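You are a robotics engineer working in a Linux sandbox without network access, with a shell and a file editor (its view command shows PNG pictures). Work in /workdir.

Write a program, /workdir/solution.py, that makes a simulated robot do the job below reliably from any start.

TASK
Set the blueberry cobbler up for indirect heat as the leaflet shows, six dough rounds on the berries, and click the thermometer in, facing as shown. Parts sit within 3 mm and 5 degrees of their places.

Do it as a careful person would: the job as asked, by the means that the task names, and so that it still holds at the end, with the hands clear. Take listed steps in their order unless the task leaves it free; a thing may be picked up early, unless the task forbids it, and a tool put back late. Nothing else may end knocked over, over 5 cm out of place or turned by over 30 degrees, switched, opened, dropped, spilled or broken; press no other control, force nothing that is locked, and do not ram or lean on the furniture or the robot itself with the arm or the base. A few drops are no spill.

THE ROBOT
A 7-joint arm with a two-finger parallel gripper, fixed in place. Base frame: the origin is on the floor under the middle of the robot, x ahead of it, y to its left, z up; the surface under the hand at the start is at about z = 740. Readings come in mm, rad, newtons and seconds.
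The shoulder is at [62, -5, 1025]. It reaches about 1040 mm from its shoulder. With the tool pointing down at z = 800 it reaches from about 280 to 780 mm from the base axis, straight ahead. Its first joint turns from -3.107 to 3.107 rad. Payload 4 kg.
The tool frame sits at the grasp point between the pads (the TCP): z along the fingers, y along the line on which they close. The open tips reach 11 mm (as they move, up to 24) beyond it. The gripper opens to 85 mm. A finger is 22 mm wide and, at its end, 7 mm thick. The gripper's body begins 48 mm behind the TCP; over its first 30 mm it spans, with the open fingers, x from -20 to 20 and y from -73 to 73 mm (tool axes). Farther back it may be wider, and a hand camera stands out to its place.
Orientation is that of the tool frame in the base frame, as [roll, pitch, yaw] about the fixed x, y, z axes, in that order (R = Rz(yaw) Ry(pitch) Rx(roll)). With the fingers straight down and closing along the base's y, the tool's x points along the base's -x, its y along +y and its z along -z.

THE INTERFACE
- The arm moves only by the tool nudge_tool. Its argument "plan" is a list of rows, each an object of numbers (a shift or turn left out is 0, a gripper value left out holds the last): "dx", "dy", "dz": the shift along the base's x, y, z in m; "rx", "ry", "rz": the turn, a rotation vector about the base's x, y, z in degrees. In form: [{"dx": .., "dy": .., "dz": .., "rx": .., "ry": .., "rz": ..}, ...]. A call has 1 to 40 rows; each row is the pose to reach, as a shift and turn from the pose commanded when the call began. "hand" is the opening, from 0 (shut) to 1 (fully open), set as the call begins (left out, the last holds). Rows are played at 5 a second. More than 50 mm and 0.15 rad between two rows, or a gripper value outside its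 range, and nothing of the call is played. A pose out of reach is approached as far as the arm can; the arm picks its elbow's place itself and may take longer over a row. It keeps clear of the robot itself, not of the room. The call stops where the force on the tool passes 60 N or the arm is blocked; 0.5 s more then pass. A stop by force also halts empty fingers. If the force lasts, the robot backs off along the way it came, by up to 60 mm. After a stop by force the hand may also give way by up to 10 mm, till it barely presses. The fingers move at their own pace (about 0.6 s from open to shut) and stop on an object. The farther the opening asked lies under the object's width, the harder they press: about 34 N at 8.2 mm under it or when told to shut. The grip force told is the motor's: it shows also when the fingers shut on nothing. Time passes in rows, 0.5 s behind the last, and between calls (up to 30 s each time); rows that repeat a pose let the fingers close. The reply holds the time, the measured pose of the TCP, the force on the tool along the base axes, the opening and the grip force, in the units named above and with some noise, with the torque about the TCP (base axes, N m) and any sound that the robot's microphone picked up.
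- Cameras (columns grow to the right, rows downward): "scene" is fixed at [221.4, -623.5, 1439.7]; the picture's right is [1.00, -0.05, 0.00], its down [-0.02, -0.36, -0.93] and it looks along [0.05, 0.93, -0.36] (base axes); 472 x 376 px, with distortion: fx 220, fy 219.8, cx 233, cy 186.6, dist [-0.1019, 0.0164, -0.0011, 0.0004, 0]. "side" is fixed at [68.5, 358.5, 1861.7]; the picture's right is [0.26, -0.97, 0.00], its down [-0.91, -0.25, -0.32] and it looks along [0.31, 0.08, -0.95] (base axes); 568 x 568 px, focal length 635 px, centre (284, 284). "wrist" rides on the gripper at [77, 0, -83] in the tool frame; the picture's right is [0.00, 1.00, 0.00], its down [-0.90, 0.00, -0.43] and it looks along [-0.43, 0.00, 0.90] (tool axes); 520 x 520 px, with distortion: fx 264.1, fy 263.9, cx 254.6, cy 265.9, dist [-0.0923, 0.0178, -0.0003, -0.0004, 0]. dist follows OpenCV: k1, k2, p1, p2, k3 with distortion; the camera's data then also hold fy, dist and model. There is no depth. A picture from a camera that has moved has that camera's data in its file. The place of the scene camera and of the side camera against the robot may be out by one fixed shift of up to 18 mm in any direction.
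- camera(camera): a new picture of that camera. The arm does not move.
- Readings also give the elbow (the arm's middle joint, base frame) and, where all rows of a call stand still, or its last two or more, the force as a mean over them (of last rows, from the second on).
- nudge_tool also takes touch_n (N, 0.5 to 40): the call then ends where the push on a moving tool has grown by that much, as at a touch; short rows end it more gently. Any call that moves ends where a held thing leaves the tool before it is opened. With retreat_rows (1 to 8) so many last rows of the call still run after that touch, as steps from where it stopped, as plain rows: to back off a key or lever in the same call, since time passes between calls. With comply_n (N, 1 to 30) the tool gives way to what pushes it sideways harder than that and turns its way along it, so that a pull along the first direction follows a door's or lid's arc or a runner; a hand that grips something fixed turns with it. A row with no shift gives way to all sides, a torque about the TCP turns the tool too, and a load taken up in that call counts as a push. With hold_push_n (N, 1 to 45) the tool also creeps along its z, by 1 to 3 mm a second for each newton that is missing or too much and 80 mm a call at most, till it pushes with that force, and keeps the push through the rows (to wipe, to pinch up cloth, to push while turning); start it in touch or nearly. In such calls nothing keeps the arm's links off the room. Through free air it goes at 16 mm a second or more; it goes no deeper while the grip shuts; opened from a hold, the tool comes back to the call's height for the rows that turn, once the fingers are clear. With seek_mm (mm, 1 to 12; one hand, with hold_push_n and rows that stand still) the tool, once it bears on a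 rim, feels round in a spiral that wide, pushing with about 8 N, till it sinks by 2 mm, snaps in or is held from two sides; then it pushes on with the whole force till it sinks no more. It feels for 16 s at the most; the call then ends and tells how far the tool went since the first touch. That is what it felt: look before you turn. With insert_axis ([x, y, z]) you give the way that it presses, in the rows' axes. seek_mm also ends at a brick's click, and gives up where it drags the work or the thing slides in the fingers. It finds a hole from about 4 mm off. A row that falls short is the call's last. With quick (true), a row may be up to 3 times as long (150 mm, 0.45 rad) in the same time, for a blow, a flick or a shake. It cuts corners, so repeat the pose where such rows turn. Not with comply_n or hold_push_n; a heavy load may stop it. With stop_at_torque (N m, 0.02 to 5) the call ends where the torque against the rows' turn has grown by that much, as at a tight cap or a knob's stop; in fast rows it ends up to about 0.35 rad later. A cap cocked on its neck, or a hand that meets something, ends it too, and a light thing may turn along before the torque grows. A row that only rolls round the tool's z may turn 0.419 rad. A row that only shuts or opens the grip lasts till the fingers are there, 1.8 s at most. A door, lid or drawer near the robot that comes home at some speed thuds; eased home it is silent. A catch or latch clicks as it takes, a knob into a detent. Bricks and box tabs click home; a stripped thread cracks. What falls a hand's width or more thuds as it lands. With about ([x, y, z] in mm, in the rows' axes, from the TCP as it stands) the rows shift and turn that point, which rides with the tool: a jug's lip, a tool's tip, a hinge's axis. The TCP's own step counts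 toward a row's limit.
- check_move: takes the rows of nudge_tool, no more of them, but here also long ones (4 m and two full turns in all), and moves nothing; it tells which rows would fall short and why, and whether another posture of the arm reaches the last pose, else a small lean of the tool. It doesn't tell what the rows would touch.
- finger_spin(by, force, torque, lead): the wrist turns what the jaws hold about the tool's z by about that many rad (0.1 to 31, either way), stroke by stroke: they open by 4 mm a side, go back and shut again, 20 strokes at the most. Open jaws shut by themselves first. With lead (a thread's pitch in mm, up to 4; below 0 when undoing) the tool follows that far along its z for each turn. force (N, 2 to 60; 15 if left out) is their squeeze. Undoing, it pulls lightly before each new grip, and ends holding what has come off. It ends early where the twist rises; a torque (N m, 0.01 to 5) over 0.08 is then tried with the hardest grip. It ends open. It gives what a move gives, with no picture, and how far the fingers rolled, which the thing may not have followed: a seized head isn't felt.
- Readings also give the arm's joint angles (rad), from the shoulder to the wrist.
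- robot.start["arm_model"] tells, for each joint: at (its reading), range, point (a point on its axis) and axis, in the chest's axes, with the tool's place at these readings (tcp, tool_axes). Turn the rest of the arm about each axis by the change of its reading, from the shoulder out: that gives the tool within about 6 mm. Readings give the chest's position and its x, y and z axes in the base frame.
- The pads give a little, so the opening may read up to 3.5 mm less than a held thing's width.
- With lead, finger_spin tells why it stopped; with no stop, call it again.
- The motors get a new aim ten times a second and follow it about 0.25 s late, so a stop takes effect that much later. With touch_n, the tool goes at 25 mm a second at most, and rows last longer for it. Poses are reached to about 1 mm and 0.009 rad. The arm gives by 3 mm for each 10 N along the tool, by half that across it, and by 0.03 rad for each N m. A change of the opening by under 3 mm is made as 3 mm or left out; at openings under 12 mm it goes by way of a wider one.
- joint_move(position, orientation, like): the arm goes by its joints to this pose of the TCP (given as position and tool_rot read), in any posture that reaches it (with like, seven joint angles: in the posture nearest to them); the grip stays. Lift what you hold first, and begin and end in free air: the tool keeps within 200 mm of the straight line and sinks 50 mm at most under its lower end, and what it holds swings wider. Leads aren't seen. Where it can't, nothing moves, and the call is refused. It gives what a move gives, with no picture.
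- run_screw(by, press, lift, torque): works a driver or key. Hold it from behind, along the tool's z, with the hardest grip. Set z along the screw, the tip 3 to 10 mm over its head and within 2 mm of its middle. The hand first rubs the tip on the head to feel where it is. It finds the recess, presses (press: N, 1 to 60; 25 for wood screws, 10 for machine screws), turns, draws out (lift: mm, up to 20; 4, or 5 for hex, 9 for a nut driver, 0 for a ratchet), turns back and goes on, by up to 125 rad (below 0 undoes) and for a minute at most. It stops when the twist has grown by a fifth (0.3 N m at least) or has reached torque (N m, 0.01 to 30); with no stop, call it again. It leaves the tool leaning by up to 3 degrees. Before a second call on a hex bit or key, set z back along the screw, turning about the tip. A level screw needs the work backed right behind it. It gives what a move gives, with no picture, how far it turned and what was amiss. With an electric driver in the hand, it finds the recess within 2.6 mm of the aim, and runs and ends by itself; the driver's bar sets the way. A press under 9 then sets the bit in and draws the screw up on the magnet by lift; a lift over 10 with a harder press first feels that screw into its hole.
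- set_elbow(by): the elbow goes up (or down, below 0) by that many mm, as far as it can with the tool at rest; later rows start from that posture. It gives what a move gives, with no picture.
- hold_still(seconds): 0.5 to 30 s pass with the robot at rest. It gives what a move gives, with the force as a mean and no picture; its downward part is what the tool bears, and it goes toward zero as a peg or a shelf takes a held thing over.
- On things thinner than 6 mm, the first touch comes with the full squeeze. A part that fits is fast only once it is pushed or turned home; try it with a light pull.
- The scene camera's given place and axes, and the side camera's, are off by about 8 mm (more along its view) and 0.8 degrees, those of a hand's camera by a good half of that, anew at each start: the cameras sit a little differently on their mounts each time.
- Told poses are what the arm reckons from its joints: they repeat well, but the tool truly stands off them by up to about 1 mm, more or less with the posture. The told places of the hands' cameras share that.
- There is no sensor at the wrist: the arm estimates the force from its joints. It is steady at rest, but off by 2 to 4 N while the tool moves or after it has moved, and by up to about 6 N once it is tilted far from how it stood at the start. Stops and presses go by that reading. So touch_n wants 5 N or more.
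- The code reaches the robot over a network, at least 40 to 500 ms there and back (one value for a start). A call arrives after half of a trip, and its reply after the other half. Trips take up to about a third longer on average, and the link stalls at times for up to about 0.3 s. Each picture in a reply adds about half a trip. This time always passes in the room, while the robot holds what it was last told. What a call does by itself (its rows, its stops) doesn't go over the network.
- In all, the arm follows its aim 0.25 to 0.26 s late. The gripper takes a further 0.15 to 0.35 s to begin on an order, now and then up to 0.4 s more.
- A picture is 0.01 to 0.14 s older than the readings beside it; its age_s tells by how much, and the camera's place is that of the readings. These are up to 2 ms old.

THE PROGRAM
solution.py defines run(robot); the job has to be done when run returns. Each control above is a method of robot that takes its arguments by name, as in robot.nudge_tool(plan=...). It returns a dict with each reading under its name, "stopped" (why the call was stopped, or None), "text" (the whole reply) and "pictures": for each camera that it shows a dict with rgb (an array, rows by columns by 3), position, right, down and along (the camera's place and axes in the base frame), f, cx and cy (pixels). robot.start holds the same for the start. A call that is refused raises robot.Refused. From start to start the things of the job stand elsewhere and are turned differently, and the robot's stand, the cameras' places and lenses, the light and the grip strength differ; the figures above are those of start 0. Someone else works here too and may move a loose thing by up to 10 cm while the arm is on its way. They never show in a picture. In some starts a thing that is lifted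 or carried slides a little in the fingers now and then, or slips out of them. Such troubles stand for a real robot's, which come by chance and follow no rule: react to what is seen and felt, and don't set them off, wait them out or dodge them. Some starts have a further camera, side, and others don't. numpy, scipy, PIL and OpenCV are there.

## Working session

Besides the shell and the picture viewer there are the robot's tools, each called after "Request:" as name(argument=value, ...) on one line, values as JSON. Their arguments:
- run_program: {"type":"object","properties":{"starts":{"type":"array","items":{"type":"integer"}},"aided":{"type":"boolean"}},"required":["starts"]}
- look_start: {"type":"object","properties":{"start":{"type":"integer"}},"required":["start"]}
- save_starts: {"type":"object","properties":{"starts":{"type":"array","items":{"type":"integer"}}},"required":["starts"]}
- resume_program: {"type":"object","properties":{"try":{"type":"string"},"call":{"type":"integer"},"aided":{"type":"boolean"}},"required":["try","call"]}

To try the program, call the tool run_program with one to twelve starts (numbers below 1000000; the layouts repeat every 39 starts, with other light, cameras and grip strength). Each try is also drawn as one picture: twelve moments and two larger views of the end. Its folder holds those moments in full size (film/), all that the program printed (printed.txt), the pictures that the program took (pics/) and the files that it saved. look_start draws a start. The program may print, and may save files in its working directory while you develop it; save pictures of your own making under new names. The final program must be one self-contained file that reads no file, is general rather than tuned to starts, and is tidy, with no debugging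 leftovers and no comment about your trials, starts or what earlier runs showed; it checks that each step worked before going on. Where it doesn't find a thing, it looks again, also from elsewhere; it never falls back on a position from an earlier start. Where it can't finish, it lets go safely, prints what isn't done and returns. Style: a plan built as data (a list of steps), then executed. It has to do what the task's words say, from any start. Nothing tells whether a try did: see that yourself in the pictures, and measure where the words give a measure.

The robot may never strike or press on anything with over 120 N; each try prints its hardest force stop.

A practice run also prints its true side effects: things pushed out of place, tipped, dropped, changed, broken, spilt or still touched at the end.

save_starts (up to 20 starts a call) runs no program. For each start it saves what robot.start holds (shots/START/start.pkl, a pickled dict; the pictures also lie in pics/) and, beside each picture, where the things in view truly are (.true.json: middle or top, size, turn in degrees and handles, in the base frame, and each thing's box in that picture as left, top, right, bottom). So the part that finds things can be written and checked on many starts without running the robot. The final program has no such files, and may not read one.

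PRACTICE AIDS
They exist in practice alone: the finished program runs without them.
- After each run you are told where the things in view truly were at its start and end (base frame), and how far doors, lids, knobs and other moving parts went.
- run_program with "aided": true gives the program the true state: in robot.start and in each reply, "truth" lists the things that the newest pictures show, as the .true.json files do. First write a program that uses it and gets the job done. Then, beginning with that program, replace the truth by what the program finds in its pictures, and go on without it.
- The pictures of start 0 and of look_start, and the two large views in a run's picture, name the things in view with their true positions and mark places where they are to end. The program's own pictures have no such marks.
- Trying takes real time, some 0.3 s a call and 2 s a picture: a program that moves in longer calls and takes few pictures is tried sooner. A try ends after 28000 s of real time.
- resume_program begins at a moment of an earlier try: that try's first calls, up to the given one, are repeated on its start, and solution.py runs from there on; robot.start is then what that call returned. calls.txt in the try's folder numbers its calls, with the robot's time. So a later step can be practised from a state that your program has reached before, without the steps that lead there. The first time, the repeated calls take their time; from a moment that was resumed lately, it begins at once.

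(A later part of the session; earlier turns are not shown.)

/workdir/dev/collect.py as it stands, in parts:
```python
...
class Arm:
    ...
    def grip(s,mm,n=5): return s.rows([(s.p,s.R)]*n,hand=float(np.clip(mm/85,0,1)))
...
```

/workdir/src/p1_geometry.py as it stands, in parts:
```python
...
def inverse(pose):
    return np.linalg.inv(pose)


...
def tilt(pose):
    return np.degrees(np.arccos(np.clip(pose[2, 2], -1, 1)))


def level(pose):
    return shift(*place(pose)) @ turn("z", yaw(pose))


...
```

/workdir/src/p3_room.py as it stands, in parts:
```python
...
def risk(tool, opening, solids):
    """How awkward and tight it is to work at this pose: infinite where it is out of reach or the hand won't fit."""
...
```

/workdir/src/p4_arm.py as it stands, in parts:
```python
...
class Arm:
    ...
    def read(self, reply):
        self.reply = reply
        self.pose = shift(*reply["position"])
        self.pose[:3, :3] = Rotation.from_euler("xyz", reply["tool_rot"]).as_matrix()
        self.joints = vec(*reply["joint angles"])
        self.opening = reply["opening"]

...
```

```bash
cd /workdir; cat src/p6_looking.py; cat build.py dev/hooks.py dev/lib.py
```

```text
# ---------------------------------------------------------------------------------------------------- looking about

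TABLE_HEIGHT = 740.
WANTED = [(LEAFLET_PART, False), (SHIELD_PART, True), (DISH_PART, True), (TRIVET_PART, True), *[(ROUND_PART, True)] * 6,
          (THERMOMETER_PART, True), (BLOCK_PART, False), (BOARD_PART, False)]
# Views of the grate, as spin and slant; spots to look at, along the grate and away from the robot.
GRATE_VIEWS = (-100, 0), (-50, 25), (0, 0), (45, -20), (95, 0)
FIRST_SPOTS = (300, -10), (0, -150), (-280, -110)
ALL_SPOTS = (-360, 40), (-330, -200), (0, -220), (330, -200), (360, 110), (0, 0)


def raised(tool, lift):
    inward = unit((SHOULDER - place(tool)) * (1, 1, 0))
    return max((shift(*lift * (UP + k * inward)) @ tool for k in (0, .5, 1)), key=lambda pose: min(ease(pose), 0))


class Bench:
    """What is known of the table, and the moves of the empty hand that find it out."""

    def __init__(self, robot):
        self.arm = Arm(robot)
        self.table = TABLE_HEIGHT
        self.things, self.walls = [], []
        self.grate = self.area = None

    def all_of(self, part):
        return [thing for thing in self.things if thing.part is part]

    def solids(self, but=None):
        fixed = [slab(2000, 2000, self.table - 50, self.table), slab(60, 60, 0, SHOULDER[2] + 70, 60, at=SHOULDER[:2])]
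        return fixed + self.walls + [solid for thing in self.things if thing is not but for solid in thing.solids()]

    def front(self):
        """The grate's pose, turned so that y points away from the robot."""
        away = self.grate.pose[:3, 1] @ (place(self.grate.pose) - SHOULDER) > 0
        return self.grate.pose @ turn("z", 0 if away else 180)

    def room(self, tools):
        return clearances(swept(tools, hand_points(round(self.arm.opening))), self.solids()).min()

    def travel(self, goal):
        start = self.arm.pose
        needed = min(30, self.room([start]) - 3, self.room([goal]) - 3)
        length, angle = gap(start, goal)
        if length < 130 and angle < 20 and self.room([blend(start, goal, k / 8) for k in range(8)]) > needed:
            return self.arm.go(goal)
        for lift in (0, 60, 130, 200):
            first, last = raised(start, lift), raised(goal, lift)
            joints = joints_for(first) if lift else self.arm.joints
            if self.room([tool_at(q) for q in np.linspace(joints, joints_for(last), 24)]) > needed:
                break
        if lift:
            self.arm.go(first)
        self.arm.swing(last)
        if lift:
            self.arm.go(goal)

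    def view(self, target, height, spin=0., slant=0.):
        """A shot of the target, from as nearly straight above as the arm and the room allow."""
        azimuth = bearing(target)
        sideways = turn("z", azimuth)[:3, 1]
        for outward in (0, 6, -6, 12, -12, 18, -18, 24, -24, 30, 36, 42):
            for more in (0, 35, -35):
                tool = turn(sideways, -outward) @ hand(azimuth + spin + more, 10 + slant)
                sight = (tool @ turn("y", -10))[:3, 2]
                tool[:3, 3] = target - height * sight - apply(tool, place(CAMERA))
                if ease(tool) > .03 and self.room([tool]) > 25:
                    self.travel(tool)
                    return self.arm.shoot()
        raise Trouble("there is no way to look there")

    def views(self, spots, height):
        shots = []
        for target in apply(self.front(), [(*spot, 0) for spot in spots]):
            with suppress(Trouble):
                shots.append(self.view(target, height))
        return shots

    def sight(self, thing, shots, guess):
        """Fits a thing from a guess; one that seems to lie flat on something is fitted as lying flat."""
        shape = thing.part.shape
        if shape is THERMOMETER:
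            loose = fit_thermometer(shots, guess)
        elif shape is LEAFLET:
            return fit(shape, shots, guess, vec(30, 30, 3, 1, 1, 10), 10.)
        else:
            loose = fit(shape, shots, guess, LOOSE * (1, 1, 1, 1, 1, 1 if shape.symmetry else .001))
        if shape is ROUND and not is_dough(shots[0], loose.pose):
            return loose._replace(support=0.)
        drop = min(self.table + vec(*thing.part.levels) - loose.pose[2, 3], key=abs)
        if abs(drop) < 4 and tilt(loose.pose) < (9 if thing.small else 3):
            flat = fit(shape, shots, shift(z=drop) @ level(loose.pose), FLAT * (1, 1, 1, 1, 1, 1 if shape.symmetry else .001), 3.)
            if flat.support > loose.support - .1:
                return loose._replace(pose=flat.pose)
        return loose

    def seek(self, thing, shots, centre, radius):
        """The pose of a thing within `radius` of `centre`, or None where the shots don't show it."""
        part = thing.part
        others = [other for other in self.things if other is not thing and other.part is not BOARD_PART
                  and (thing.small or not other.small)]
        guesses = [] if thing.pose is None else [thing.pose]
        for height in {part.levels[0], part.levels[0 if thing.spot is None else -1]}:
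            taken = [other.footprint() for other in others if abs(other.pose[2, 3] - self.table - height) < 12]
            guesses += search(part.afar, shots, vec(*centre[:2], self.table + height), radius, 3, taken)
        if part is THERMOMETER_PART:
            guesses += [face @ shift(z=-7) for shot in shots for face in plain_discs(shot, 21.3, self.table + 19)
                        if np.linalg.norm((place(face) - centre)[:2]) < radius]
        sightings = [self.sight(thing, best_shots(shots, part.shape, guess, 2), guess) for guess in guesses]
        dev_seek(thing, sightings)  #dev
        sightings = [sighting for sighting in sightings if sighting.support > part.sure and sighting.doubt < 4
                     and not any(other.small and gap(other.pose, sighting.pose)[0] < 19 for other in others)]
        return max(sightings, key=lambda sighting: sighting.support).pose if sightings else None

    def locate(self, thing):
        """Looks at a thing from above and returns that shot. Where it has gone, looks nearby and then everywhere."""
        wider = [[apply(inverse(self.front()), place(thing.pose))[:2]], ALL_SPOTS]
        for _ in range(5):
            shot = self.view(thing.top(), 200 if thing.small else 250)
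            pose = self.seek(thing, [shot], place(thing.pose), 110)
            if pose is not None and gap(pose, thing.pose)[0] < 30:
                thing.pose = pose
                return shot
            while pose is None and wider:
                pose = self.seek(thing, [shot, *self.views(wider.pop(0), 340)], place(self.grate.pose), 600)
            if pose is None:
                break
            thing.pose = pose
        raise Trouble(f"the {thing.name} isn't to be found")

    def find_grate(self):
        """Looks out over the table in one direction after another, and returns the shots."""
        start = bearing(place(self.arm.pose))
        foot = vec(*SHOULDER[:2], self.table)
        shots = []
        for azimuth in sorted(range(-75, 76, 30), key=lambda azimuth: abs(azimuth - .65 * start)):
            ahead, tool = turn("z", azimuth)[:3, 0], hand(azimuth, 25)
            tool[:3, 3] = foot + 480 * ahead + 500 * UP - apply(tool, place(CAMERA))
            self.travel(tool)
            shot = self.arm.shoot()
            shots.append(shot)
            best = best_fit(GRATE, [shot], search(GRATE, [shot], foot + 620 * ahead, 350, 3), vec(30, 30, 10, 1, 1, 15))
            log("far view", azimuth, best.support)  #dev
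            if best.support > .8 and shot.shows(shot.project(apply(best.pose, GRATE.edges[0].points))).mean() > .8:
                self.grate = Thing(GRATE_PART, level(best.pose))
                self.things = [self.grate]
                return shots
        raise Trouble("the grate isn't to be found")

    def survey(self):
        """Finds the grate, how the camera sits on the hand, and all the other things."""
        self.arm.mount, self.things, self.walls = None, [], []
        shots = self.find_grate()
        close = [self.view(self.grate.top(), 315, spin, slant) for spin, slant in GRATE_VIEWS]
        shots += close + self.views(FIRST_SPOTS, 420)
        self.arm.mount = find_mount(shots)
        for shot in shots:
            shot.seat(self.arm.mount)
        grate = fit(GRATE, close, self.grate.pose, vec(30, 30, 10, .01, .01, 15), 10.)
        grate = best_fit(GRATE, close, [grate.pose @ shift(x) for x in (-20, 0, 20)], vec(30, 30, 10, .01, .01, 15))
        ends = [level(grate.pose) @ spin for spin in self.grate.spins()]
        sockets = [fit(SOCKET, close, end @ shift(*SOCKET_PLACE), vec(1, 1, .1, .01, .01, .01), 3.).support for end in ends]
        log("grate", place(grate.pose), yaw(grate.pose), grate.support, sockets, len(shots))  #dev
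        if grate.support < GRATE_PART.sure or max(sockets) < min(sockets) + .15:
            raise Trouble("the grate and its socket don't show clearly")
        self.grate.pose = ends[np.argmax(sockets)]
        self.table = self.grate.pose[2, 3]
        further = [ALL_SPOTS]
        for part, needed in WANTED:
            thing = Thing(part)
            pose = self.seek(thing, shots, place(self.grate.pose), 560)
            if pose is None and needed and further:
                shots += self.views(further.pop(), 320)
                pose = self.seek(thing, shots, place(self.grate.pose), 600)
            if pose is not None:
                thing.pose = pose
                self.things.append(thing)
                dev_truth("found", thing)  #dev
            elif needed:
                raise Trouble(f"a {thing.name} isn't to be found")
        self.fence_off()

    def fence_off(self):
        """The table is known to reach under all the things; what stands beyond them to the sides isn't known."""
        points = np.vstack([surface(thing.solids(), 30) for thing in self.things])
        self.area = cv2.convexHull(points[:, :2].astype(np.float32))
        along = apply(inverse(self.grate.pose), points)[:, 0]
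        self.walls = posed(self.grate.pose, [slab(200, 600, 0, 330, at=(x, 0)) for x in (along.min() - 270, along.max() + 270)])
"""build.py [final] | [resume RUN AIM-PART]"""
import glob, sys, pickle
src = ''.join(open(f).read() for f in sorted(glob.glob('/workdir/src/p*.py')))
if 'final' in sys.argv:
    src = ''.join(l for l in src.splitlines(True) if not l.rstrip().endswith('#dev'))
else:
    src += open('/workdir/dev/hooks.py').read()
    if 'resume' in sys.argv:
        f = open(f'/workdir/runs/{sys.argv[2]}/states.pkl', 'rb')
        while True:
            s = pickle.load(f)
            if sys.argv[3] in s['aim']: break
        src += 'RESUME = %r\n' % pickle.dumps(s)
        calls = [l.split() for l in open(f'/workdir/runs/{sys.argv[2]}/calls.txt')]
        print(s['aim'], s['t'], [c for c in calls if abs(float(c[1]) - s['t']) < 1])
compile(src, 'solution.py', 'exec')
open('/workdir/solution.py', 'w').write(src)


# ---- dev hooks
import pickle, time, os
np.set_printoptions(precision=1, suppress=True, linewidth=250)
DEV = dict(n=0, truth=[], arm=None, log=None)
RESUME = None
def fmt(v):
    if isinstance(v, (float, np.floating)): return '%.2f' % v
    if isinstance(v, (tuple, list)): return '(' + ' '.join(fmt(x) for x in v) + ')'
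    return str(v)
def log(*a):
    if DEV['log'] is None: DEV['log'] = open('log.txt', 'a')
    DEV['log'].write(' '.join(fmt(x) for x in a) + '\n'); DEV['log'].flush()
_print = print
def print(*a):
    _print(*a); log('!!', *a)
def dev_shot(arm, reply, shot):
    DEV['n'] += 1; DEV['truth'] = reply.get('truth') or []
    pic = dict(reply['pictures']['wrist']); pic['rgb'] = cv2.imencode('.png', pic['rgb'])[1]
    with open('shots.pkl', 'ab') as f: pickle.dump(dict(n=DEV['n'], pic=pic, opening=arm.opening, mount=arm.mount, truth=DEV['truth'], tool=arm.pose, t=arm.reply['time_s']), f)
def dev_nudge(arm, poses, options):
    r = arm.reply; heard = [l for l in r['text'].splitlines() if l.startswith('heard')]
    if r['stopped'] or heard or 'out of reach' in r['text']:
        log('    nudge', r['time_s'], r['stopped'], heard, 'reach!' * ('out of reach' in r['text']), gap(arm.pose, poses[-1]), r['wrist_force'], r['opening'], r['gripper_force'])
def true_of(thing, pose):
    key = {'heat shield': 'shield', 'dough round': 'round', 'grate': 'baking', 'block': 'stand'}.get(thing.name, thing.name)
    mid = apply(pose, {'thermometer': (15.5, 0, 0), 'leaflet': (0, 96, 132), 'grate': (0, 0, 17)}.get(thing.name, (0, 0, thing.part.shape.size[2] / 2)))
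    L = [t for t in DEV['truth'] if key in t['name']]
    if not L: return ''
    t = min(L, key=lambda t: np.linalg.norm(mid - t['centre']))
    return 'err %s yaw %.1f truetilt %s' % (mid - t['centre'], 0 if thing.name == 'dough round' else wrap(2 * (yaw(pose) - t['yaw'] - 90 * (thing.name == 'thermometer'))) / 2, t['tilt'])
def dev_truth(tag, thing):
    log('  #%d' % DEV['n'], tag, thing.name, place(thing.pose), 'tilt %.1f' % tilt(thing.pose), true_of(thing, thing.pose))
def dev_seek(thing, sightings):
    log('    seek', thing.name, [s.support for s in sightings])
def dev_hold(job, seen):
    h = job.hold; d = inverse(job.arm.pose) @ seen.pose; pin = apply(inverse(h.offset), (0, 0, 15))
    log('  #%d' % DEV['n'], 'hold', seen.support, 'slip', apply(d, pin) - (0, 0, 15), rotation_between(h.offset, d), job.arm.opening, job.arm.reply['gripper_force'], true_of(h.thing, seen.pose))
    with open('holds.pkl', 'ab') as f: pickle.dump(dict(n=DEV['n'], name=h.thing.name, expected=job.arm.pose @ h.offset, seen=seen.pose), f)
def dev_inspect(job, thing, sighting):
    log('  #%d' % DEV['n'], 'sits', thing.name, thing.spot, sighting.support, job.miss(thing), true_of(thing, sighting.pose))
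PARTS = {p.shape.name: p for p in (GRATE_PART, SHIELD_PART, TRIVET_PART, DISH_PART, ROUND_PART, THERMOMETER_PART, BOARD_PART, BLOCK_PART, LEAFLET_PART)}
def dev_step(job, step):
    log('==', step and step.aim, 't', job.arm.reply['time_s'])
    state = dict(aim=step and step.aim, t=job.arm.reply['time_s'], mount=job.arm.mount, table=job.table, area=job.area, walls=[tuple(w) for w in job.walls], things=[(t.name, t.pose, t.spot) for t in job.things])
    with open('states.pkl', 'ab') as f: pickle.dump(state, f)
def dev_start(job, plan):
    if RESUME is None: return plan
    s = pickle.loads(RESUME); job.arm.mount = s['mount']; job.table = s['table']; job.area = s['area']; job.walls = [Solid(*w) for w in s['walls']]
    for n, pose, spot in s['things']:
        t = Thing(PARTS[n], pose); t.spot = spot; job.things.append(t)
    job.grate = job.things[0]
    return plan[[p.aim for p in plan].index(s['aim']):]
import pickle,glob,sys,time,os
exec(''.join(open(f).read() for f in sorted(glob.glob('/workdir/src/p[12]*.py'))))
np.set_printoptions(precision=2,suppress=True,linewidth=200)
def oldmount(x): return twist(np.r_[x[:3],np.degrees(x[3:]/100)])
def dataset(f,mount=None):
    d=pickle.load(open(f,'rb')); S={k:Shot(v['pic'],85.2,mount) for k,v in d.items()}; T={}
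    for v in d.values():
        for t in v['truth']: T[(t['name'],tuple(t['centre']))]=t
    return S,list(T.values())
FILES=sorted(glob.glob('/workdir/runs/01[45]_*/data.pkl'))
def tr(T,n): return [t for t in T if n in t['name']]
def tpose(t,z=740): return shift(*t['centre'][:2],z)@turn('z',t['yaw'])
def show(shot,items,size=480,S=4,gain=1.,pad=12,matches=True,text=''):
    im=cv2.resize(np.clip(255*(shot.rgb/255)**(1/gain),0,255).astype('u1'),None,fx=S,fy=S,interpolation=cv2.INTER_CUBIC); U=[]
    for shape,pose in items:
        for e in shape.edges: U.append(shot.project(apply(pose,e.points)))
    U=(np.vstack(U)+.5)*S-.5; lo=np.clip(U.min(0)-pad*S,0,500*S).astype(int); hi=np.clip(U.max(0)+pad*S,20*S,520*S).astype(int); hi=np.maximum(hi,lo+20)
    im=im[lo[1]:hi[1],lo[0]:hi[0]]; k=size/max(im.shape[:2]); im=cv2.resize(im,None,fx=k,fy=k,interpolation=cv2.INTER_AREA)
    for u in (U-lo)*k: cv2.circle(im,tuple(int(c*16) for c in np.clip(u,-9999,9999)),14,(255,0,0),-1,cv2.LINE_AA,4)
    o=np.zeros((size,size,3),'u1'); o[:im.shape[0],:im.shape[1]]=im[:size,:size]; cv2.putText(o,text,(3,14),0,.5,(255,0,255),1); return o
def sheet(ims,n,f='/workdir/dev/v2.png'):
    ims=list(ims)
    while len(ims)%n: ims.append(ims[0]*0)
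    cv2.imwrite(f,np.vstack([np.hstack(ims[i:i+n]) for i in range(0,len(ims),n)])[...,::-1])
_M={}
def calibrated(f):
    p='/workdir/dev/mounts.pkl'; M=pickle.load(open(p,'rb')) if os.path.exists(p) else {}
    if f not in M:
        S,T=dataset(f); M[f]=find_mount([s for k,s in S.items() if k[0] in 'gz' or k in ('s0','s1','s2','start')]); pickle.dump(M,open(p,'wb'))
    return dataset(f,M[f])
```

```bash
cd /workdir; cat src/p7_job.py src/p8_plan.py
```

```text
# ---------------------------------------------------------------------------------------------------- handling

class NoGrip(Trouble):
    pass


# `offset` is the held thing's pose in the tool's frame, `origin` the pose it was taken from.
Hold = namedtuple("Hold", "thing grip offset origin")
STACK = vec(-14, 0, 0)
STANDING_HEIGHT = 45.


class Job(Bench):
    def __init__(self, robot):
        super().__init__(robot)
        self.hold = None
        self.standing = False
        self.dial_up = False

    def choose(self, thing, grips, goals, limit=np.inf):
        """The grip and goal that are easiest and roomiest. The thing's pose is turned to suit the grip."""
        solids, best = self.solids(thing), None
        starts = [thing.pose @ spin for spin in thing.spins()]
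        for grip in sorted(grips, key=lambda grip: grip.cost):
            if grip.cost > limit:
                break
            taking = [risk(start @ grip.tool, grip.enter, solids) + gap(start @ grip.tool, self.arm.pose)[1] / 1500
                      for start in starts]
            if grip.cost + min(taking) < limit:
                leaving = [risk(goal @ grip.tool, grip.leave, solids) + tilt(level(goal) @ inverse(goal)) % 90 / 50 for goal in goals]
                if grip.cost + min(taking) + min(leaving) < limit:
                    limit = grip.cost + min(taking) + min(leaving)
                    best = grip, starts[np.argmin(taking)], goals[np.argmin(leaving)]
                    dev_choice = grip.cost, min(taking), min(leaving)  #dev
        if best is None:
            raise NoGrip(f"there is no way to take the {thing.name}")
        grip, thing.pose, goal = best
        log("  grip", thing.name, "lean", round(tilt(grip.tool @ turn("x", 180))), dev_choice)  #dev
        return grip, goal

    def close_on(self, thing, grip):
        """From just above a thing, goes down round it and shuts the fingers."""
        tool = thing.pose @ grip.tool
        self.arm.go(backed(tool, 32))
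        self.arm.follow([tool], 40, touch_n=8)
        if gap(self.arm.pose, tool)[0] > 3:
            self.arm.go(backed(self.arm.pose, 50))
            raise Trouble(f"the fingers met something on the way to the {thing.name}")
        self.arm.set_opening(grip.shut)
        self.hold = Hold(thing, grip, inverse(self.arm.pose) @ thing.pose, thing.pose)
        log("  shut", self.arm.opening, self.arm.reply["gripper_force"], self.arm.reply["wrist_force"], place(self.arm.pose) - place(tool))  #dev
        self.feel_hold()

    def take(self, thing, grips, goals, limit=np.inf):
        """Lifts a thing in a grip that suits one of the goals, and returns that goal."""
        shots = [self.locate(thing)]
        dev_truth("top", thing)  #dev
        for _ in range(3):
            grip, goal = self.choose(thing, grips, goals, limit)
            above = backed(thing.pose @ grip.tool, 50)
            if abs(self.arm.opening - grip.enter) > 2:
                self.arm.set_opening(grip.enter)
            if len(shots) > 1 and max(gap(above, self.arm.pose)) < 15:
                break
            self.travel(above)
            shots.insert(0, self.arm.shoot())
            near = fit(thing.part.shape, shots[:1], thing.pose, vec(10, 10, 3, 3, 3, 5))
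            log("  near", near.support, gap(near.pose, thing.pose))  #dev
            if near.support < thing.part.sure - .15 or gap(near.pose, thing.pose)[0] > 7:
                raise Trouble(f"the {thing.name} isn't where it was")
            thing.pose = self.sight(thing, [shots[0], shots[-1]], thing.pose).pose
            dev_truth("near", thing)  #dev
        self.close_on(thing, grip)
        self.arm.follow([backed(self.arm.pose, 20), shift(z=20) @ backed(self.arm.pose, 20)], 60)
        self.see_hold()
        return goal

    def feel_hold(self):
        thing, grip, offset, _ = self.hold
        thing.pose = self.arm.pose @ offset
        if not grip.reads[0] < self.arm.opening < grip.reads[1] or self.arm.reply["gripper_force"] < .7:
            self.release()
            raise Trouble(f"the {thing.name} isn't in the fingers")

    def see_hold(self):
        """Checks that the thing is still held, and measures how it sits in the fingers."""
        self.feel_hold()
        thing, grip, offset, _ = self.hold
        shot, tool = self.arm.shoot(), self.arm.pose
        pinch = vec(0, 0, fingertip(self.arm.opening) - 8)
        slips = [about(pinch, turn(axis, angle)) for axis in "xy" for angle in (-18, -12, -6, 6, 12, 18)]
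        slips += [np.eye(4), shift(x=-6), shift(x=6), shift(z=6)]
        seen = best_fit(thing.part.shape, [shot], [tool @ slip @ offset for slip in slips], thing.part.slip, 8.)
        dev_hold(self, seen)  #dev
        if seen.support > thing.part.sure - .2:
            thing.pose = seen.pose
            self.hold = self.hold._replace(offset=inverse(tool) @ seen.pose)
        return shot

    def way_to(self, goal):
        """The tool's way, low but clear of everything, that brings the held thing level over the goal."""
        thing, _, offset, _ = self.hold
        start, solids, tool = self.arm.pose @ offset, self.solids(thing), inverse(offset)
        points = np.vstack([apply(offset, surface(thing.part.solids, 20)), hand_points(round(self.arm.opening))])
        spin = wrap(heading((goal @ tool)[:3, 1]) - heading((start @ tool)[:3, 1]))
        righted = turn("z", -spin) @ goal
        righted[:3, 3] = place(start)
        if gap(start, righted)[1] < 30:
            start = righted
        shares = np.linspace(0, 1, 25)
        inward = unit((SHOULDER - (place(start) + place(goal)) / 2) * (1, 1, 0))
        best, most = None, 0.
        for extra, bow, total, (begin, end) in product((0, 20, 45, 80), (0, 60, -50, 130), (spin, spin - 360 * np.sign(spin)),
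                                                       ((0, 1), (.4, 1), (0, .6), (.3, .7))):
            height = max(start[2, 3], goal[2, 3]) + extra
            way = []
            for share in shares:
                turned = np.clip((share - begin) / (end - begin), 0, 1)
                pose = turn("z", total * turned) @ blend(start, righted, turned)
                pose[:3, 3] = place(start) + share * (place(goal) - place(start)) + 4 * share * (1 - share) * bow * inward
                pose[2, 3] = height
                way.append(pose @ tool)
            slack = min(0, ease(way[0]), ease(way[-1])) - .03
            joints = np.array([joints_for(pose) for pose in way])
            if min(map(ease, way)) < max(slack, -.25) or abs(np.diff(joints, axis=0)).max() > 1:
                continue
            room = clearances(swept(way, points), solids, 20.).min()
            if room > most:
                best, most = way, room
                dev_way = extra, bow, round(total), begin, end  #dev
            if room > 13:
                break
        if best is None:
            raise Trouble(f"there is no way to carry the {thing.name}")
        log("  way", dev_way, most)  #dev
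        return best

    def carry(self, goal):
        """Brings the held thing to a pose in free air, and looks at how it sits there."""
        for _ in range(3):
            way = self.way_to(goal)
            if all(gap(self.arm.pose, leg[-1])[0] < .5 or self.arm.follow(leg)
                   for leg in (way[:1], way[1:], [goal @ inverse(self.hold.offset)])):
                return self.see_hold()
            if "left" not in (self.arm.reply["stopped"] or ""):
                break
            self.see_hold()
        raise Trouble(f"the {self.hold.thing.name} couldn't be carried")

    def line_up(self, pose):
        """Brings the held thing exactly to a pose close by."""
        for _ in range(2):
            tool = pose @ inverse(self.hold.offset)
            if max(gap(self.arm.pose, tool)) > .4:
                self.arm.follow([tool], 60)

    def lower(self, goal, press, speed=40):
        """Sets the held thing down from above the goal, and tells by how much it stayed above it."""
        self.line_up(shift(z=10) @ goal)
        self.arm.follow([shift(z=-press) @ goal @ inverse(self.hold.offset)], speed, touch_n=10)
        self.hold.thing.pose = self.arm.pose @ self.hold.offset
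        log("  lowered", place(self.hold.thing.pose) - place(goal), self.arm.reply["wrist_force"])  #dev
        return self.hold.thing.pose[2, 3] - goal[2, 3]

    def release(self):
        grip, self.hold = self.hold.grip, None
        self.arm.set_opening(max(grip.leave, self.arm.opening + 3))
        self.arm.go(backed(self.arm.pose, 25), shift(z=35) @ backed(self.arm.pose, 25), speed=100)

    def move(self, thing, goals):
        goal = self.take(thing, thing.part.grips, goals)
        self.carry(shift(z=20) @ goal)
        self.lower(goal, 1 if thing.small else 3)
        self.release()

    def let_go(self):
        """After trouble: puts back what is still held, or else sets it down where it is."""
        if self.hold is None:
            return
        with suppress(Trouble):
            self.feel_hold()
            if gap(self.hold.thing.pose, self.hold.origin)[0] > 5:
                self.carry(shift(z=20) @ self.hold.origin)
        if self.hold is not None:
            self.arm.follow([shift(z=self.table + 5 - self.hold.thing.pose[2, 3]) @ self.arm.pose], 40, touch_n=8)
            self.hold.thing.pose = self.arm.pose @ self.hold.offset
            with suppress(Trouble):
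                self.release()

    # ------------------------------------------------------------------------------------------------ the stack

    def goal_of(self, thing):
        """Where a thing belongs. A dough round goes halfway between its places by the grate and by the dish."""
        goal = self.grate.pose @ shift(*STACK + (*thing.spot, thing.part.levels[-1]))
        if thing.part is ROUND_PART:
            dish = self.all_of(DISH_PART)[0]
            by_dish = min((apply(level(dish.pose) @ spin, (*thing.spot, 0)) for spin in dish.spins()),
                          key=lambda point: np.linalg.norm(point - place(goal)))
            goal[:2, 3] = (goal[:2, 3] + by_dish[:2]) / 2
        return goal

    def inspect(self):
        """Measures the grate and what is on top of it from straight above, and returns the things that are seen."""
        stacked = [thing for thing in self.things if thing.spot is not None]
        front = self.front()
        centre = apply(self.grate.pose, STACK + GRATE_TOP * UP)
        shot = self.view(centre, 300, wrap(yaw(front) + 90 - bearing(centre)))
        covers = [thing.footprint() for thing in stacked if not thing.small]
        grate = fit(GRATE, [shot], self.grate.pose, FLAT, 5., covers)
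        log("  grate", grate.support, gap(grate.pose, self.grate.pose))  #dev
        if grate.support < GRATE_PART.sure - .15:
            pose = best_fit(GRATE, [shot], search(GRATE, [shot], place(self.grate.pose), 120, 3), FLAT, 6., covers)
            if pose.support < GRATE_PART.sure:
                raise Trouble("the grate doesn't show clearly")
            grate = pose._replace(pose=min((pose.pose @ spin for spin in self.grate.spins()),
                                           key=lambda end: gap(end, self.grate.pose)[1]))
        self.grate.pose = level(grate.pose)
        seen = []
        for thing in stacked:
            above = [other.footprint() for other in stacked
                     if not other.small and other.part.levels[-1] > thing.part.levels[-1]]
            guess = shift(z=self.table + thing.part.levels[-1] - thing.pose[2, 3]) @ level(thing.pose)
            sighting = fit(thing.part.shape, [shot], guess, FLAT * (1, 1, 1, 1, 1, not thing.small) + .001, 6., above)
            if sighting.support > thing.part.sure - .1:
                thing.pose = sighting.pose
                seen.append(thing)
            dev_inspect(self, thing, sighting)  #dev
        return seen

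    def miss(self, thing):
        """By how much a thing is off its place: along x and y, and in degrees."""
        goal = self.goal_of(thing)
        return vec(*(place(thing.pose) - place(goal))[:2], 0 if thing.small else wrap(2 * (yaw(thing.pose) - yaw(goal))) / 2)

    def in_place(self, thing, limit):
        x, y, angle = self.miss(thing)
        return np.hypot(x, y) < limit and abs(angle) < limit

    def stack(self, part, spot=(0, 0)):
        """Puts a part in its place on the grate, and corrects it till it is seen to sit well."""
        thing = next((thing for thing in self.all_of(part) if thing.spot == spot), None)
        if thing is None:
            thing = max((thing for thing in self.all_of(part) if thing.spot is None), key=self.elbow_room)
            thing.spot = spot
        trim = np.zeros(3)
        for limit in (1.6, 1.9, 2.3, 2.7):
            goal = shift(*trim[:2]) @ self.goal_of(thing) @ turn("z", trim[2])
            self.move(thing, [goal @ spin for spin in thing.spins()])
            if thing in self.inspect():
                if self.in_place(thing, limit):
                    return
                if self.in_place(thing, 4):
                    trim -= .7 * self.miss(thing)
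        raise Trouble(f"the {thing.name} doesn't come to sit in its place")

    def elbow_room(self, thing):
        others = [solid for other in self.things if other is not thing and other.part is not BOARD_PART
                  for solid in other.solids()]
        return clearances(thing.top(), others, 100.).min()

    # ------------------------------------------------------------------------------------------------ the thermometer

    def lay_aside(self, thing):
        """Lays the thermometer flat on a free part of the table, turned so that it can be taken to stand it up."""
        solids = self.solids(thing)
        centre = vec(*place(self.grate.pose)[:2], self.table + thing.part.levels[0])
        spots = [centre + (x, y, 0) for x in range(-560, 561, 35) for y in range(-560, 561, 35)]
        spots = [spot for spot in spots if cv2.pointPolygonTest(self.area, tuple(spot[:2]), True) > 35]
        spots.sort(key=lambda spot: abs(np.linalg.norm(spot - SHOULDER) - 650) / 20 - clearances(spot, solids[1:], 80.).min())
        poses = [shift(*spot) @ turn("z", bearing(spot) + angle) for spot in spots[:12] for angle in range(-90, 91, 30)]
        body, grip = surface(thing.part.solids, 12), STANDING_GRIPS[0]
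        poses = [pose for pose in poses if clearances(apply(pose, body), solids[1:]).min() > 10]
        poses.sort(key=lambda pose: risk(pose @ grip.tool, grip.enter, solids))
        goals = [shift(z=23 * sine(angle)) @ pose @ turn("y", -angle) for pose in poses[:8] for angle in (0, 12, 24)]
        if not goals:
            raise Trouble("there is no free place for the thermometer")
        self.move(thing, goals)

    def clear_parts(self):
        """Takes the thermometer away where it leans on a part that is to be lifted."""
        thing, = self.all_of(THERMOMETER_PART)
        parts = [solid for other in self.things if other.part.grips and not other.small for solid in other.solids()]
        if tilt(thing.pose) > 15 and clearances(surface(thing.solids(), 8), parts).min() < 8:
            self.lay_aside(thing)

    def in_socket(self, angle):
        """The thermometer standing loosely in the socket, its top side facing this way from the grate's x."""
        return self.grate.pose @ shift(*SOCKET_PLACE + STANDING_HEIGHT * UP) @ turn("z", angle) @ UPRIGHT

    def stands_in_socket(self, pose):
        tip = apply(inverse(self.grate.pose) @ pose, (54, 0, 0)) - SOCKET_PLACE
        log("  tip", tip, tilt(pose @ inverse(UPRIGHT)))  #dev
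        return np.hypot(*tip[:2]) < 5 and tip[2] < -5 and tilt(pose @ inverse(UPRIGHT)) < 12

    def stand_thermometer(self, thing):
        goals = [self.in_socket(angle) for angle in range(0, 360, 15)]
        thing.spot = None
        try:
            goal = self.take(thing, STANDING_GRIPS, goals, 1.8)
        except NoGrip:
            self.lay_aside(thing)
            goal = self.take(thing, STANDING_GRIPS, goals)
        self.dial_up = shows_print(self.carry(shift(z=24) @ goal), thing.pose)
        for offset in (0, 0, 3, -3, 6, -6):
            aim = goal @ shift(z=offset)
            self.line_up(shift(z=16) @ aim)
            self.see_hold()
            self.line_up(shift(z=16) @ aim)
            self.arm.follow([aim @ inverse(self.hold.offset)], 12, touch_n=7)
            self.see_hold()
            if self.stands_in_socket(thing.pose):
                self.release()
                thing.pose = goal
                return
            self.arm.go(shift(z=20) @ self.arm.pose, speed=60)
            self.see_hold()
        raise Trouble("the thermometer doesn't go into the socket")

    def press(self, depth):
        """Pushes down step by step till it clicks, and tells whether it did."""
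        for _ in range(int(depth / 2)):
            self.arm.nudge([shift(z=-2) @ self.arm.pose] * 2)
            log("  press", self.arm.pose[2, 3] - self.table, self.arm.reply["wrist_force"])  #dev
            if self.arm.heard_click():
                self.arm.nudge([shift(z=-1.5) @ self.arm.pose] * 2)
                return True
            if self.arm.reply["stopped"] or self.arm.reply["wrist_force"][2] > 48:
                break
        return False

    def click_in(self):
        """Stands the thermometer in the socket, turns its dial to the front and presses it home."""
        thing, = self.all_of(THERMOMETER_PART)
        if not self.standing:
            self.stand_thermometer(thing)
        self.standing = False
        grip, goal = self.choose(thing, FACE_GRIPS, [self.in_socket(-90 if self.dial_up else 90)])
        self.arm.set_opening(grip.enter)
        self.travel(backed(thing.pose @ grip.tool, 50))
        self.close_on(thing, grip)
        start = self.arm.pose
        spin = wrap(heading((goal @ grip.tool)[:3, 1]) - heading(start[:3, 1]))
        ways = [[about(place(goal), turn("z", angle)) @ start for angle in np.linspace(0, total, 30)]
                for total in (spin, spin - 360 * np.sign(spin))]
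        self.arm.go(*max(ways, key=lambda way: min(0, *map(ease, way))))
        clicked = self.press(20)
        self.release()
        thing.pose, self.standing = goal, True
        if not clicked:
            self.arm.set_opening(0)
            poke = goal @ grip.tool
            self.travel(shift(z=30) @ poke)
            self.arm.follow([shift(z=12) @ poke], 30, touch_n=8)
            clicked = self.press(30)
            self.arm.go(shift(z=60) @ self.arm.pose)
        if not clicked:
            raise Trouble("the thermometer doesn't click in")

    def look_over(self):
        """Checks the finished stack, and puts right a dough round that has been pushed aside."""
        seen = self.inspect()
        for thing in self.all_of(ROUND_PART):
            if thing not in seen or not self.in_place(thing, 2.7):
                self.stack(ROUND_PART, thing.spot)


# ---------------------------------------------------------------------------------------------------- the plan

Step = namedtuple("Step", "aim action arguments", defaults=((),))
PLAN = [
    Step("finding the grate and the parts", Job.survey),
    Step("freeing the parts to be lifted", Job.clear_parts),
    Step("the heat shield on the grate", Job.stack, (SHIELD_PART,)),
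    Step("the trivet in the shield", Job.stack, (TRIVET_PART,)),
    Step("the dish on the trivet", Job.stack, (DISH_PART,)),
    *[Step(f"the {row} {column} dough round", Job.stack, (ROUND_PART, (x, y)))
      for row, y in (("front", -28), ("back", 28)) for column, x in (("middle", 0), ("left", -56), ("right", 56))],
    Step("the thermometer clicked in, facing the front", Job.click_in),
    Step("the last look over the cobbler", Job.look_over),
]
ATTEMPTS = 6


def carry_out(job, step):
    for _ in range(ATTEMPTS):
        try:
            step.action(job, *step.arguments)
            return True
        except (Trouble, job.arm.robot.Refused) as trouble:
            print(f"Trouble with {step.aim}: {trouble}.")
            job.let_go()
    return False


def run(robot):
    job = Job(robot)
    plan = dev_start(job, PLAN)  #dev
    for number, step in enumerate(PLAN):
        if step not in plan: continue  #dev
        dev_step(job, step)  #dev
        if not carry_out(job, step):
            print("Not done: " + "; ".join(step.aim for step in PLAN[number:]) + ".")
            return
    dev_step(job, None)  #dev
    print("Done.")
```

```bash
cd /workdir; python3 - <<'E'
import re
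p='src/p7_job.py'; s=open(p).read()
s=s.replace("""leaving = [risk(goal @ grip.tool, grip.leave, solids) + tilt(level(goal) @ inverse(goal)) % 90 / 50 for goal in goals]""","""leaving = [risk(goal @ grip.tool, grip.leave, solids) + max(goal[2, 0], 0) for goal in goals]""")
s=s.replace('''"""The grip and goal that are easiest and roomiest. The thing's pose is turned to suit the grip."""''','''"""The grip and goal that are easiest and roomiest; a goal that is tipped up counts against itself. The thing's
        pose is turned to suit the grip."""''')
open(p,'w').write(s)
E
python3 build.py; ls start0/pics
```

```text
000_scene.json
000_scene.png
000_side.json
000_side.png
000_wrist.json
000_wrist.png
```

View /workdir/start0/pics/000_side.png

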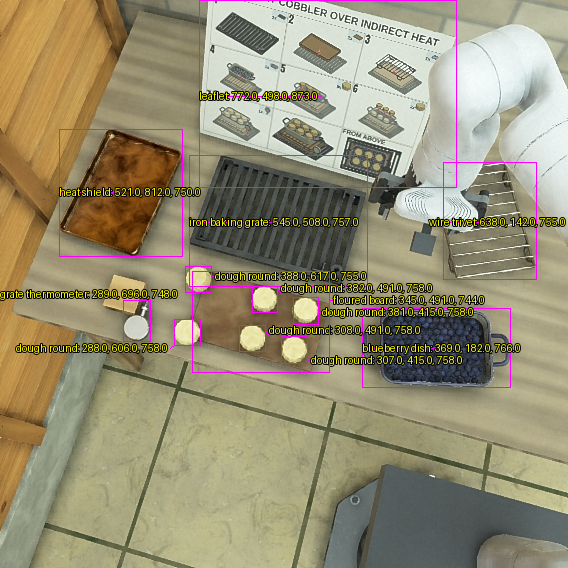

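Request:
run_program(starts=[0], aided=true)

```text
start 0: the program ran to its end; ended at 737 s after 417 calls; force stops 0; side effects: none; picture: runs/016_start0/film.png
truly, at the start (base frame, mm): iron baking grate middle [545.0, 508.0, 757.0], turned -91.0 degrees; heat shield middle [521.0, 812.0, 750.0], turned 176.0 degrees; wire trivet middle [638.0, 142.0, 755.0], turned -156.0 degrees; blueberry dish middle [369.0, 182.0, 766.0], turned -77.0 degrees; dough round middle [288.0, 606.0, 758.0], turned 1.0 degrees; dough round middle [308.0, 491.0, 758.0], turned -68.0 degrees; dough round middle [307.0, 415.0, 758.0], turned -45.0 degrees; dough round middle [388.0, 617.0, 755.0], turned 38.0 degrees; dough round middle [382.0, 491.0, 758.0], turned 1.0 degrees; dough round middle [381.0, 415.0, 758.0], turned 24.0 degrees; grate thermometer middle [289.0, 696.0, 748.0], turned -92.0 degrees; floured board middle [345.0, 491.0, 744.0], turned -91.0 degrees; leaflet middle [772.0, 498.0, 873.0], turned -93.0 degrees
truly, at the end (base frame, mm): iron baking grate middle [545.0, 508.0, 757.0], turned -91.0 degrees; heat shield middle [547.0, 522.0, 767.0], turned 89.0 degrees; wire trivet middle [534.0, 521.0, 774.0], turned -91.0 degrees; blueberry dish middle [544.0, 523.0, 815.0], turned 88.0 degrees; dough round middle [515.0, 523.0, 833.0], turned -36.0 degrees; dough round middle [308.0, 491.0, 758.0], turned -68.0 degrees; dough round middle [307.0, 415.0, 758.0], turned -45.0 degrees; dough round middle [505.0, 594.0, 841.0], turned -20.0 degrees; dough round middle [382.0, 491.0, 758.0], turned 1.0 degrees; dough round middle [381.0, 415.0, 758.0], turned 24.0 degrees; grate thermometer middle [289.0, 696.0, 748.0], turned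 -92.0 degrees; floured board middle [345.0, 491.0, 744.0], turned -91.0 degrees; leaflet middle [772.0, 498.0, 873.0], turned -93.0 degrees; wooden block middle [325.0, 735.0, 751.0], turned -90.0 degrees
Trouble with the dish on the trivet: the dish doesn't come to sit in its place.
Trouble with the front middle dough round: the dough round isn't in the fingers.
Trouble with the front left dough round: the dough round isn't in the fingers.
Trouble with the front left dough round: the dough round isn't in the fingers.
Trouble with the front left dough round: the dough round isn't in the fingers.
Trouble with the front left dough round: the dough round isn't in the fingers.
Trouble with the front left dough round: the dough round isn't in the fingers.
Trouble with the front left dough round: the dough round isn't in the fingers.
Not done: the front left dough round; the front right dough round; the back middle dough round; the back left dough round; the back right dough round; the thermometer clicked in, facing the front; the last look over the cobbler.
```

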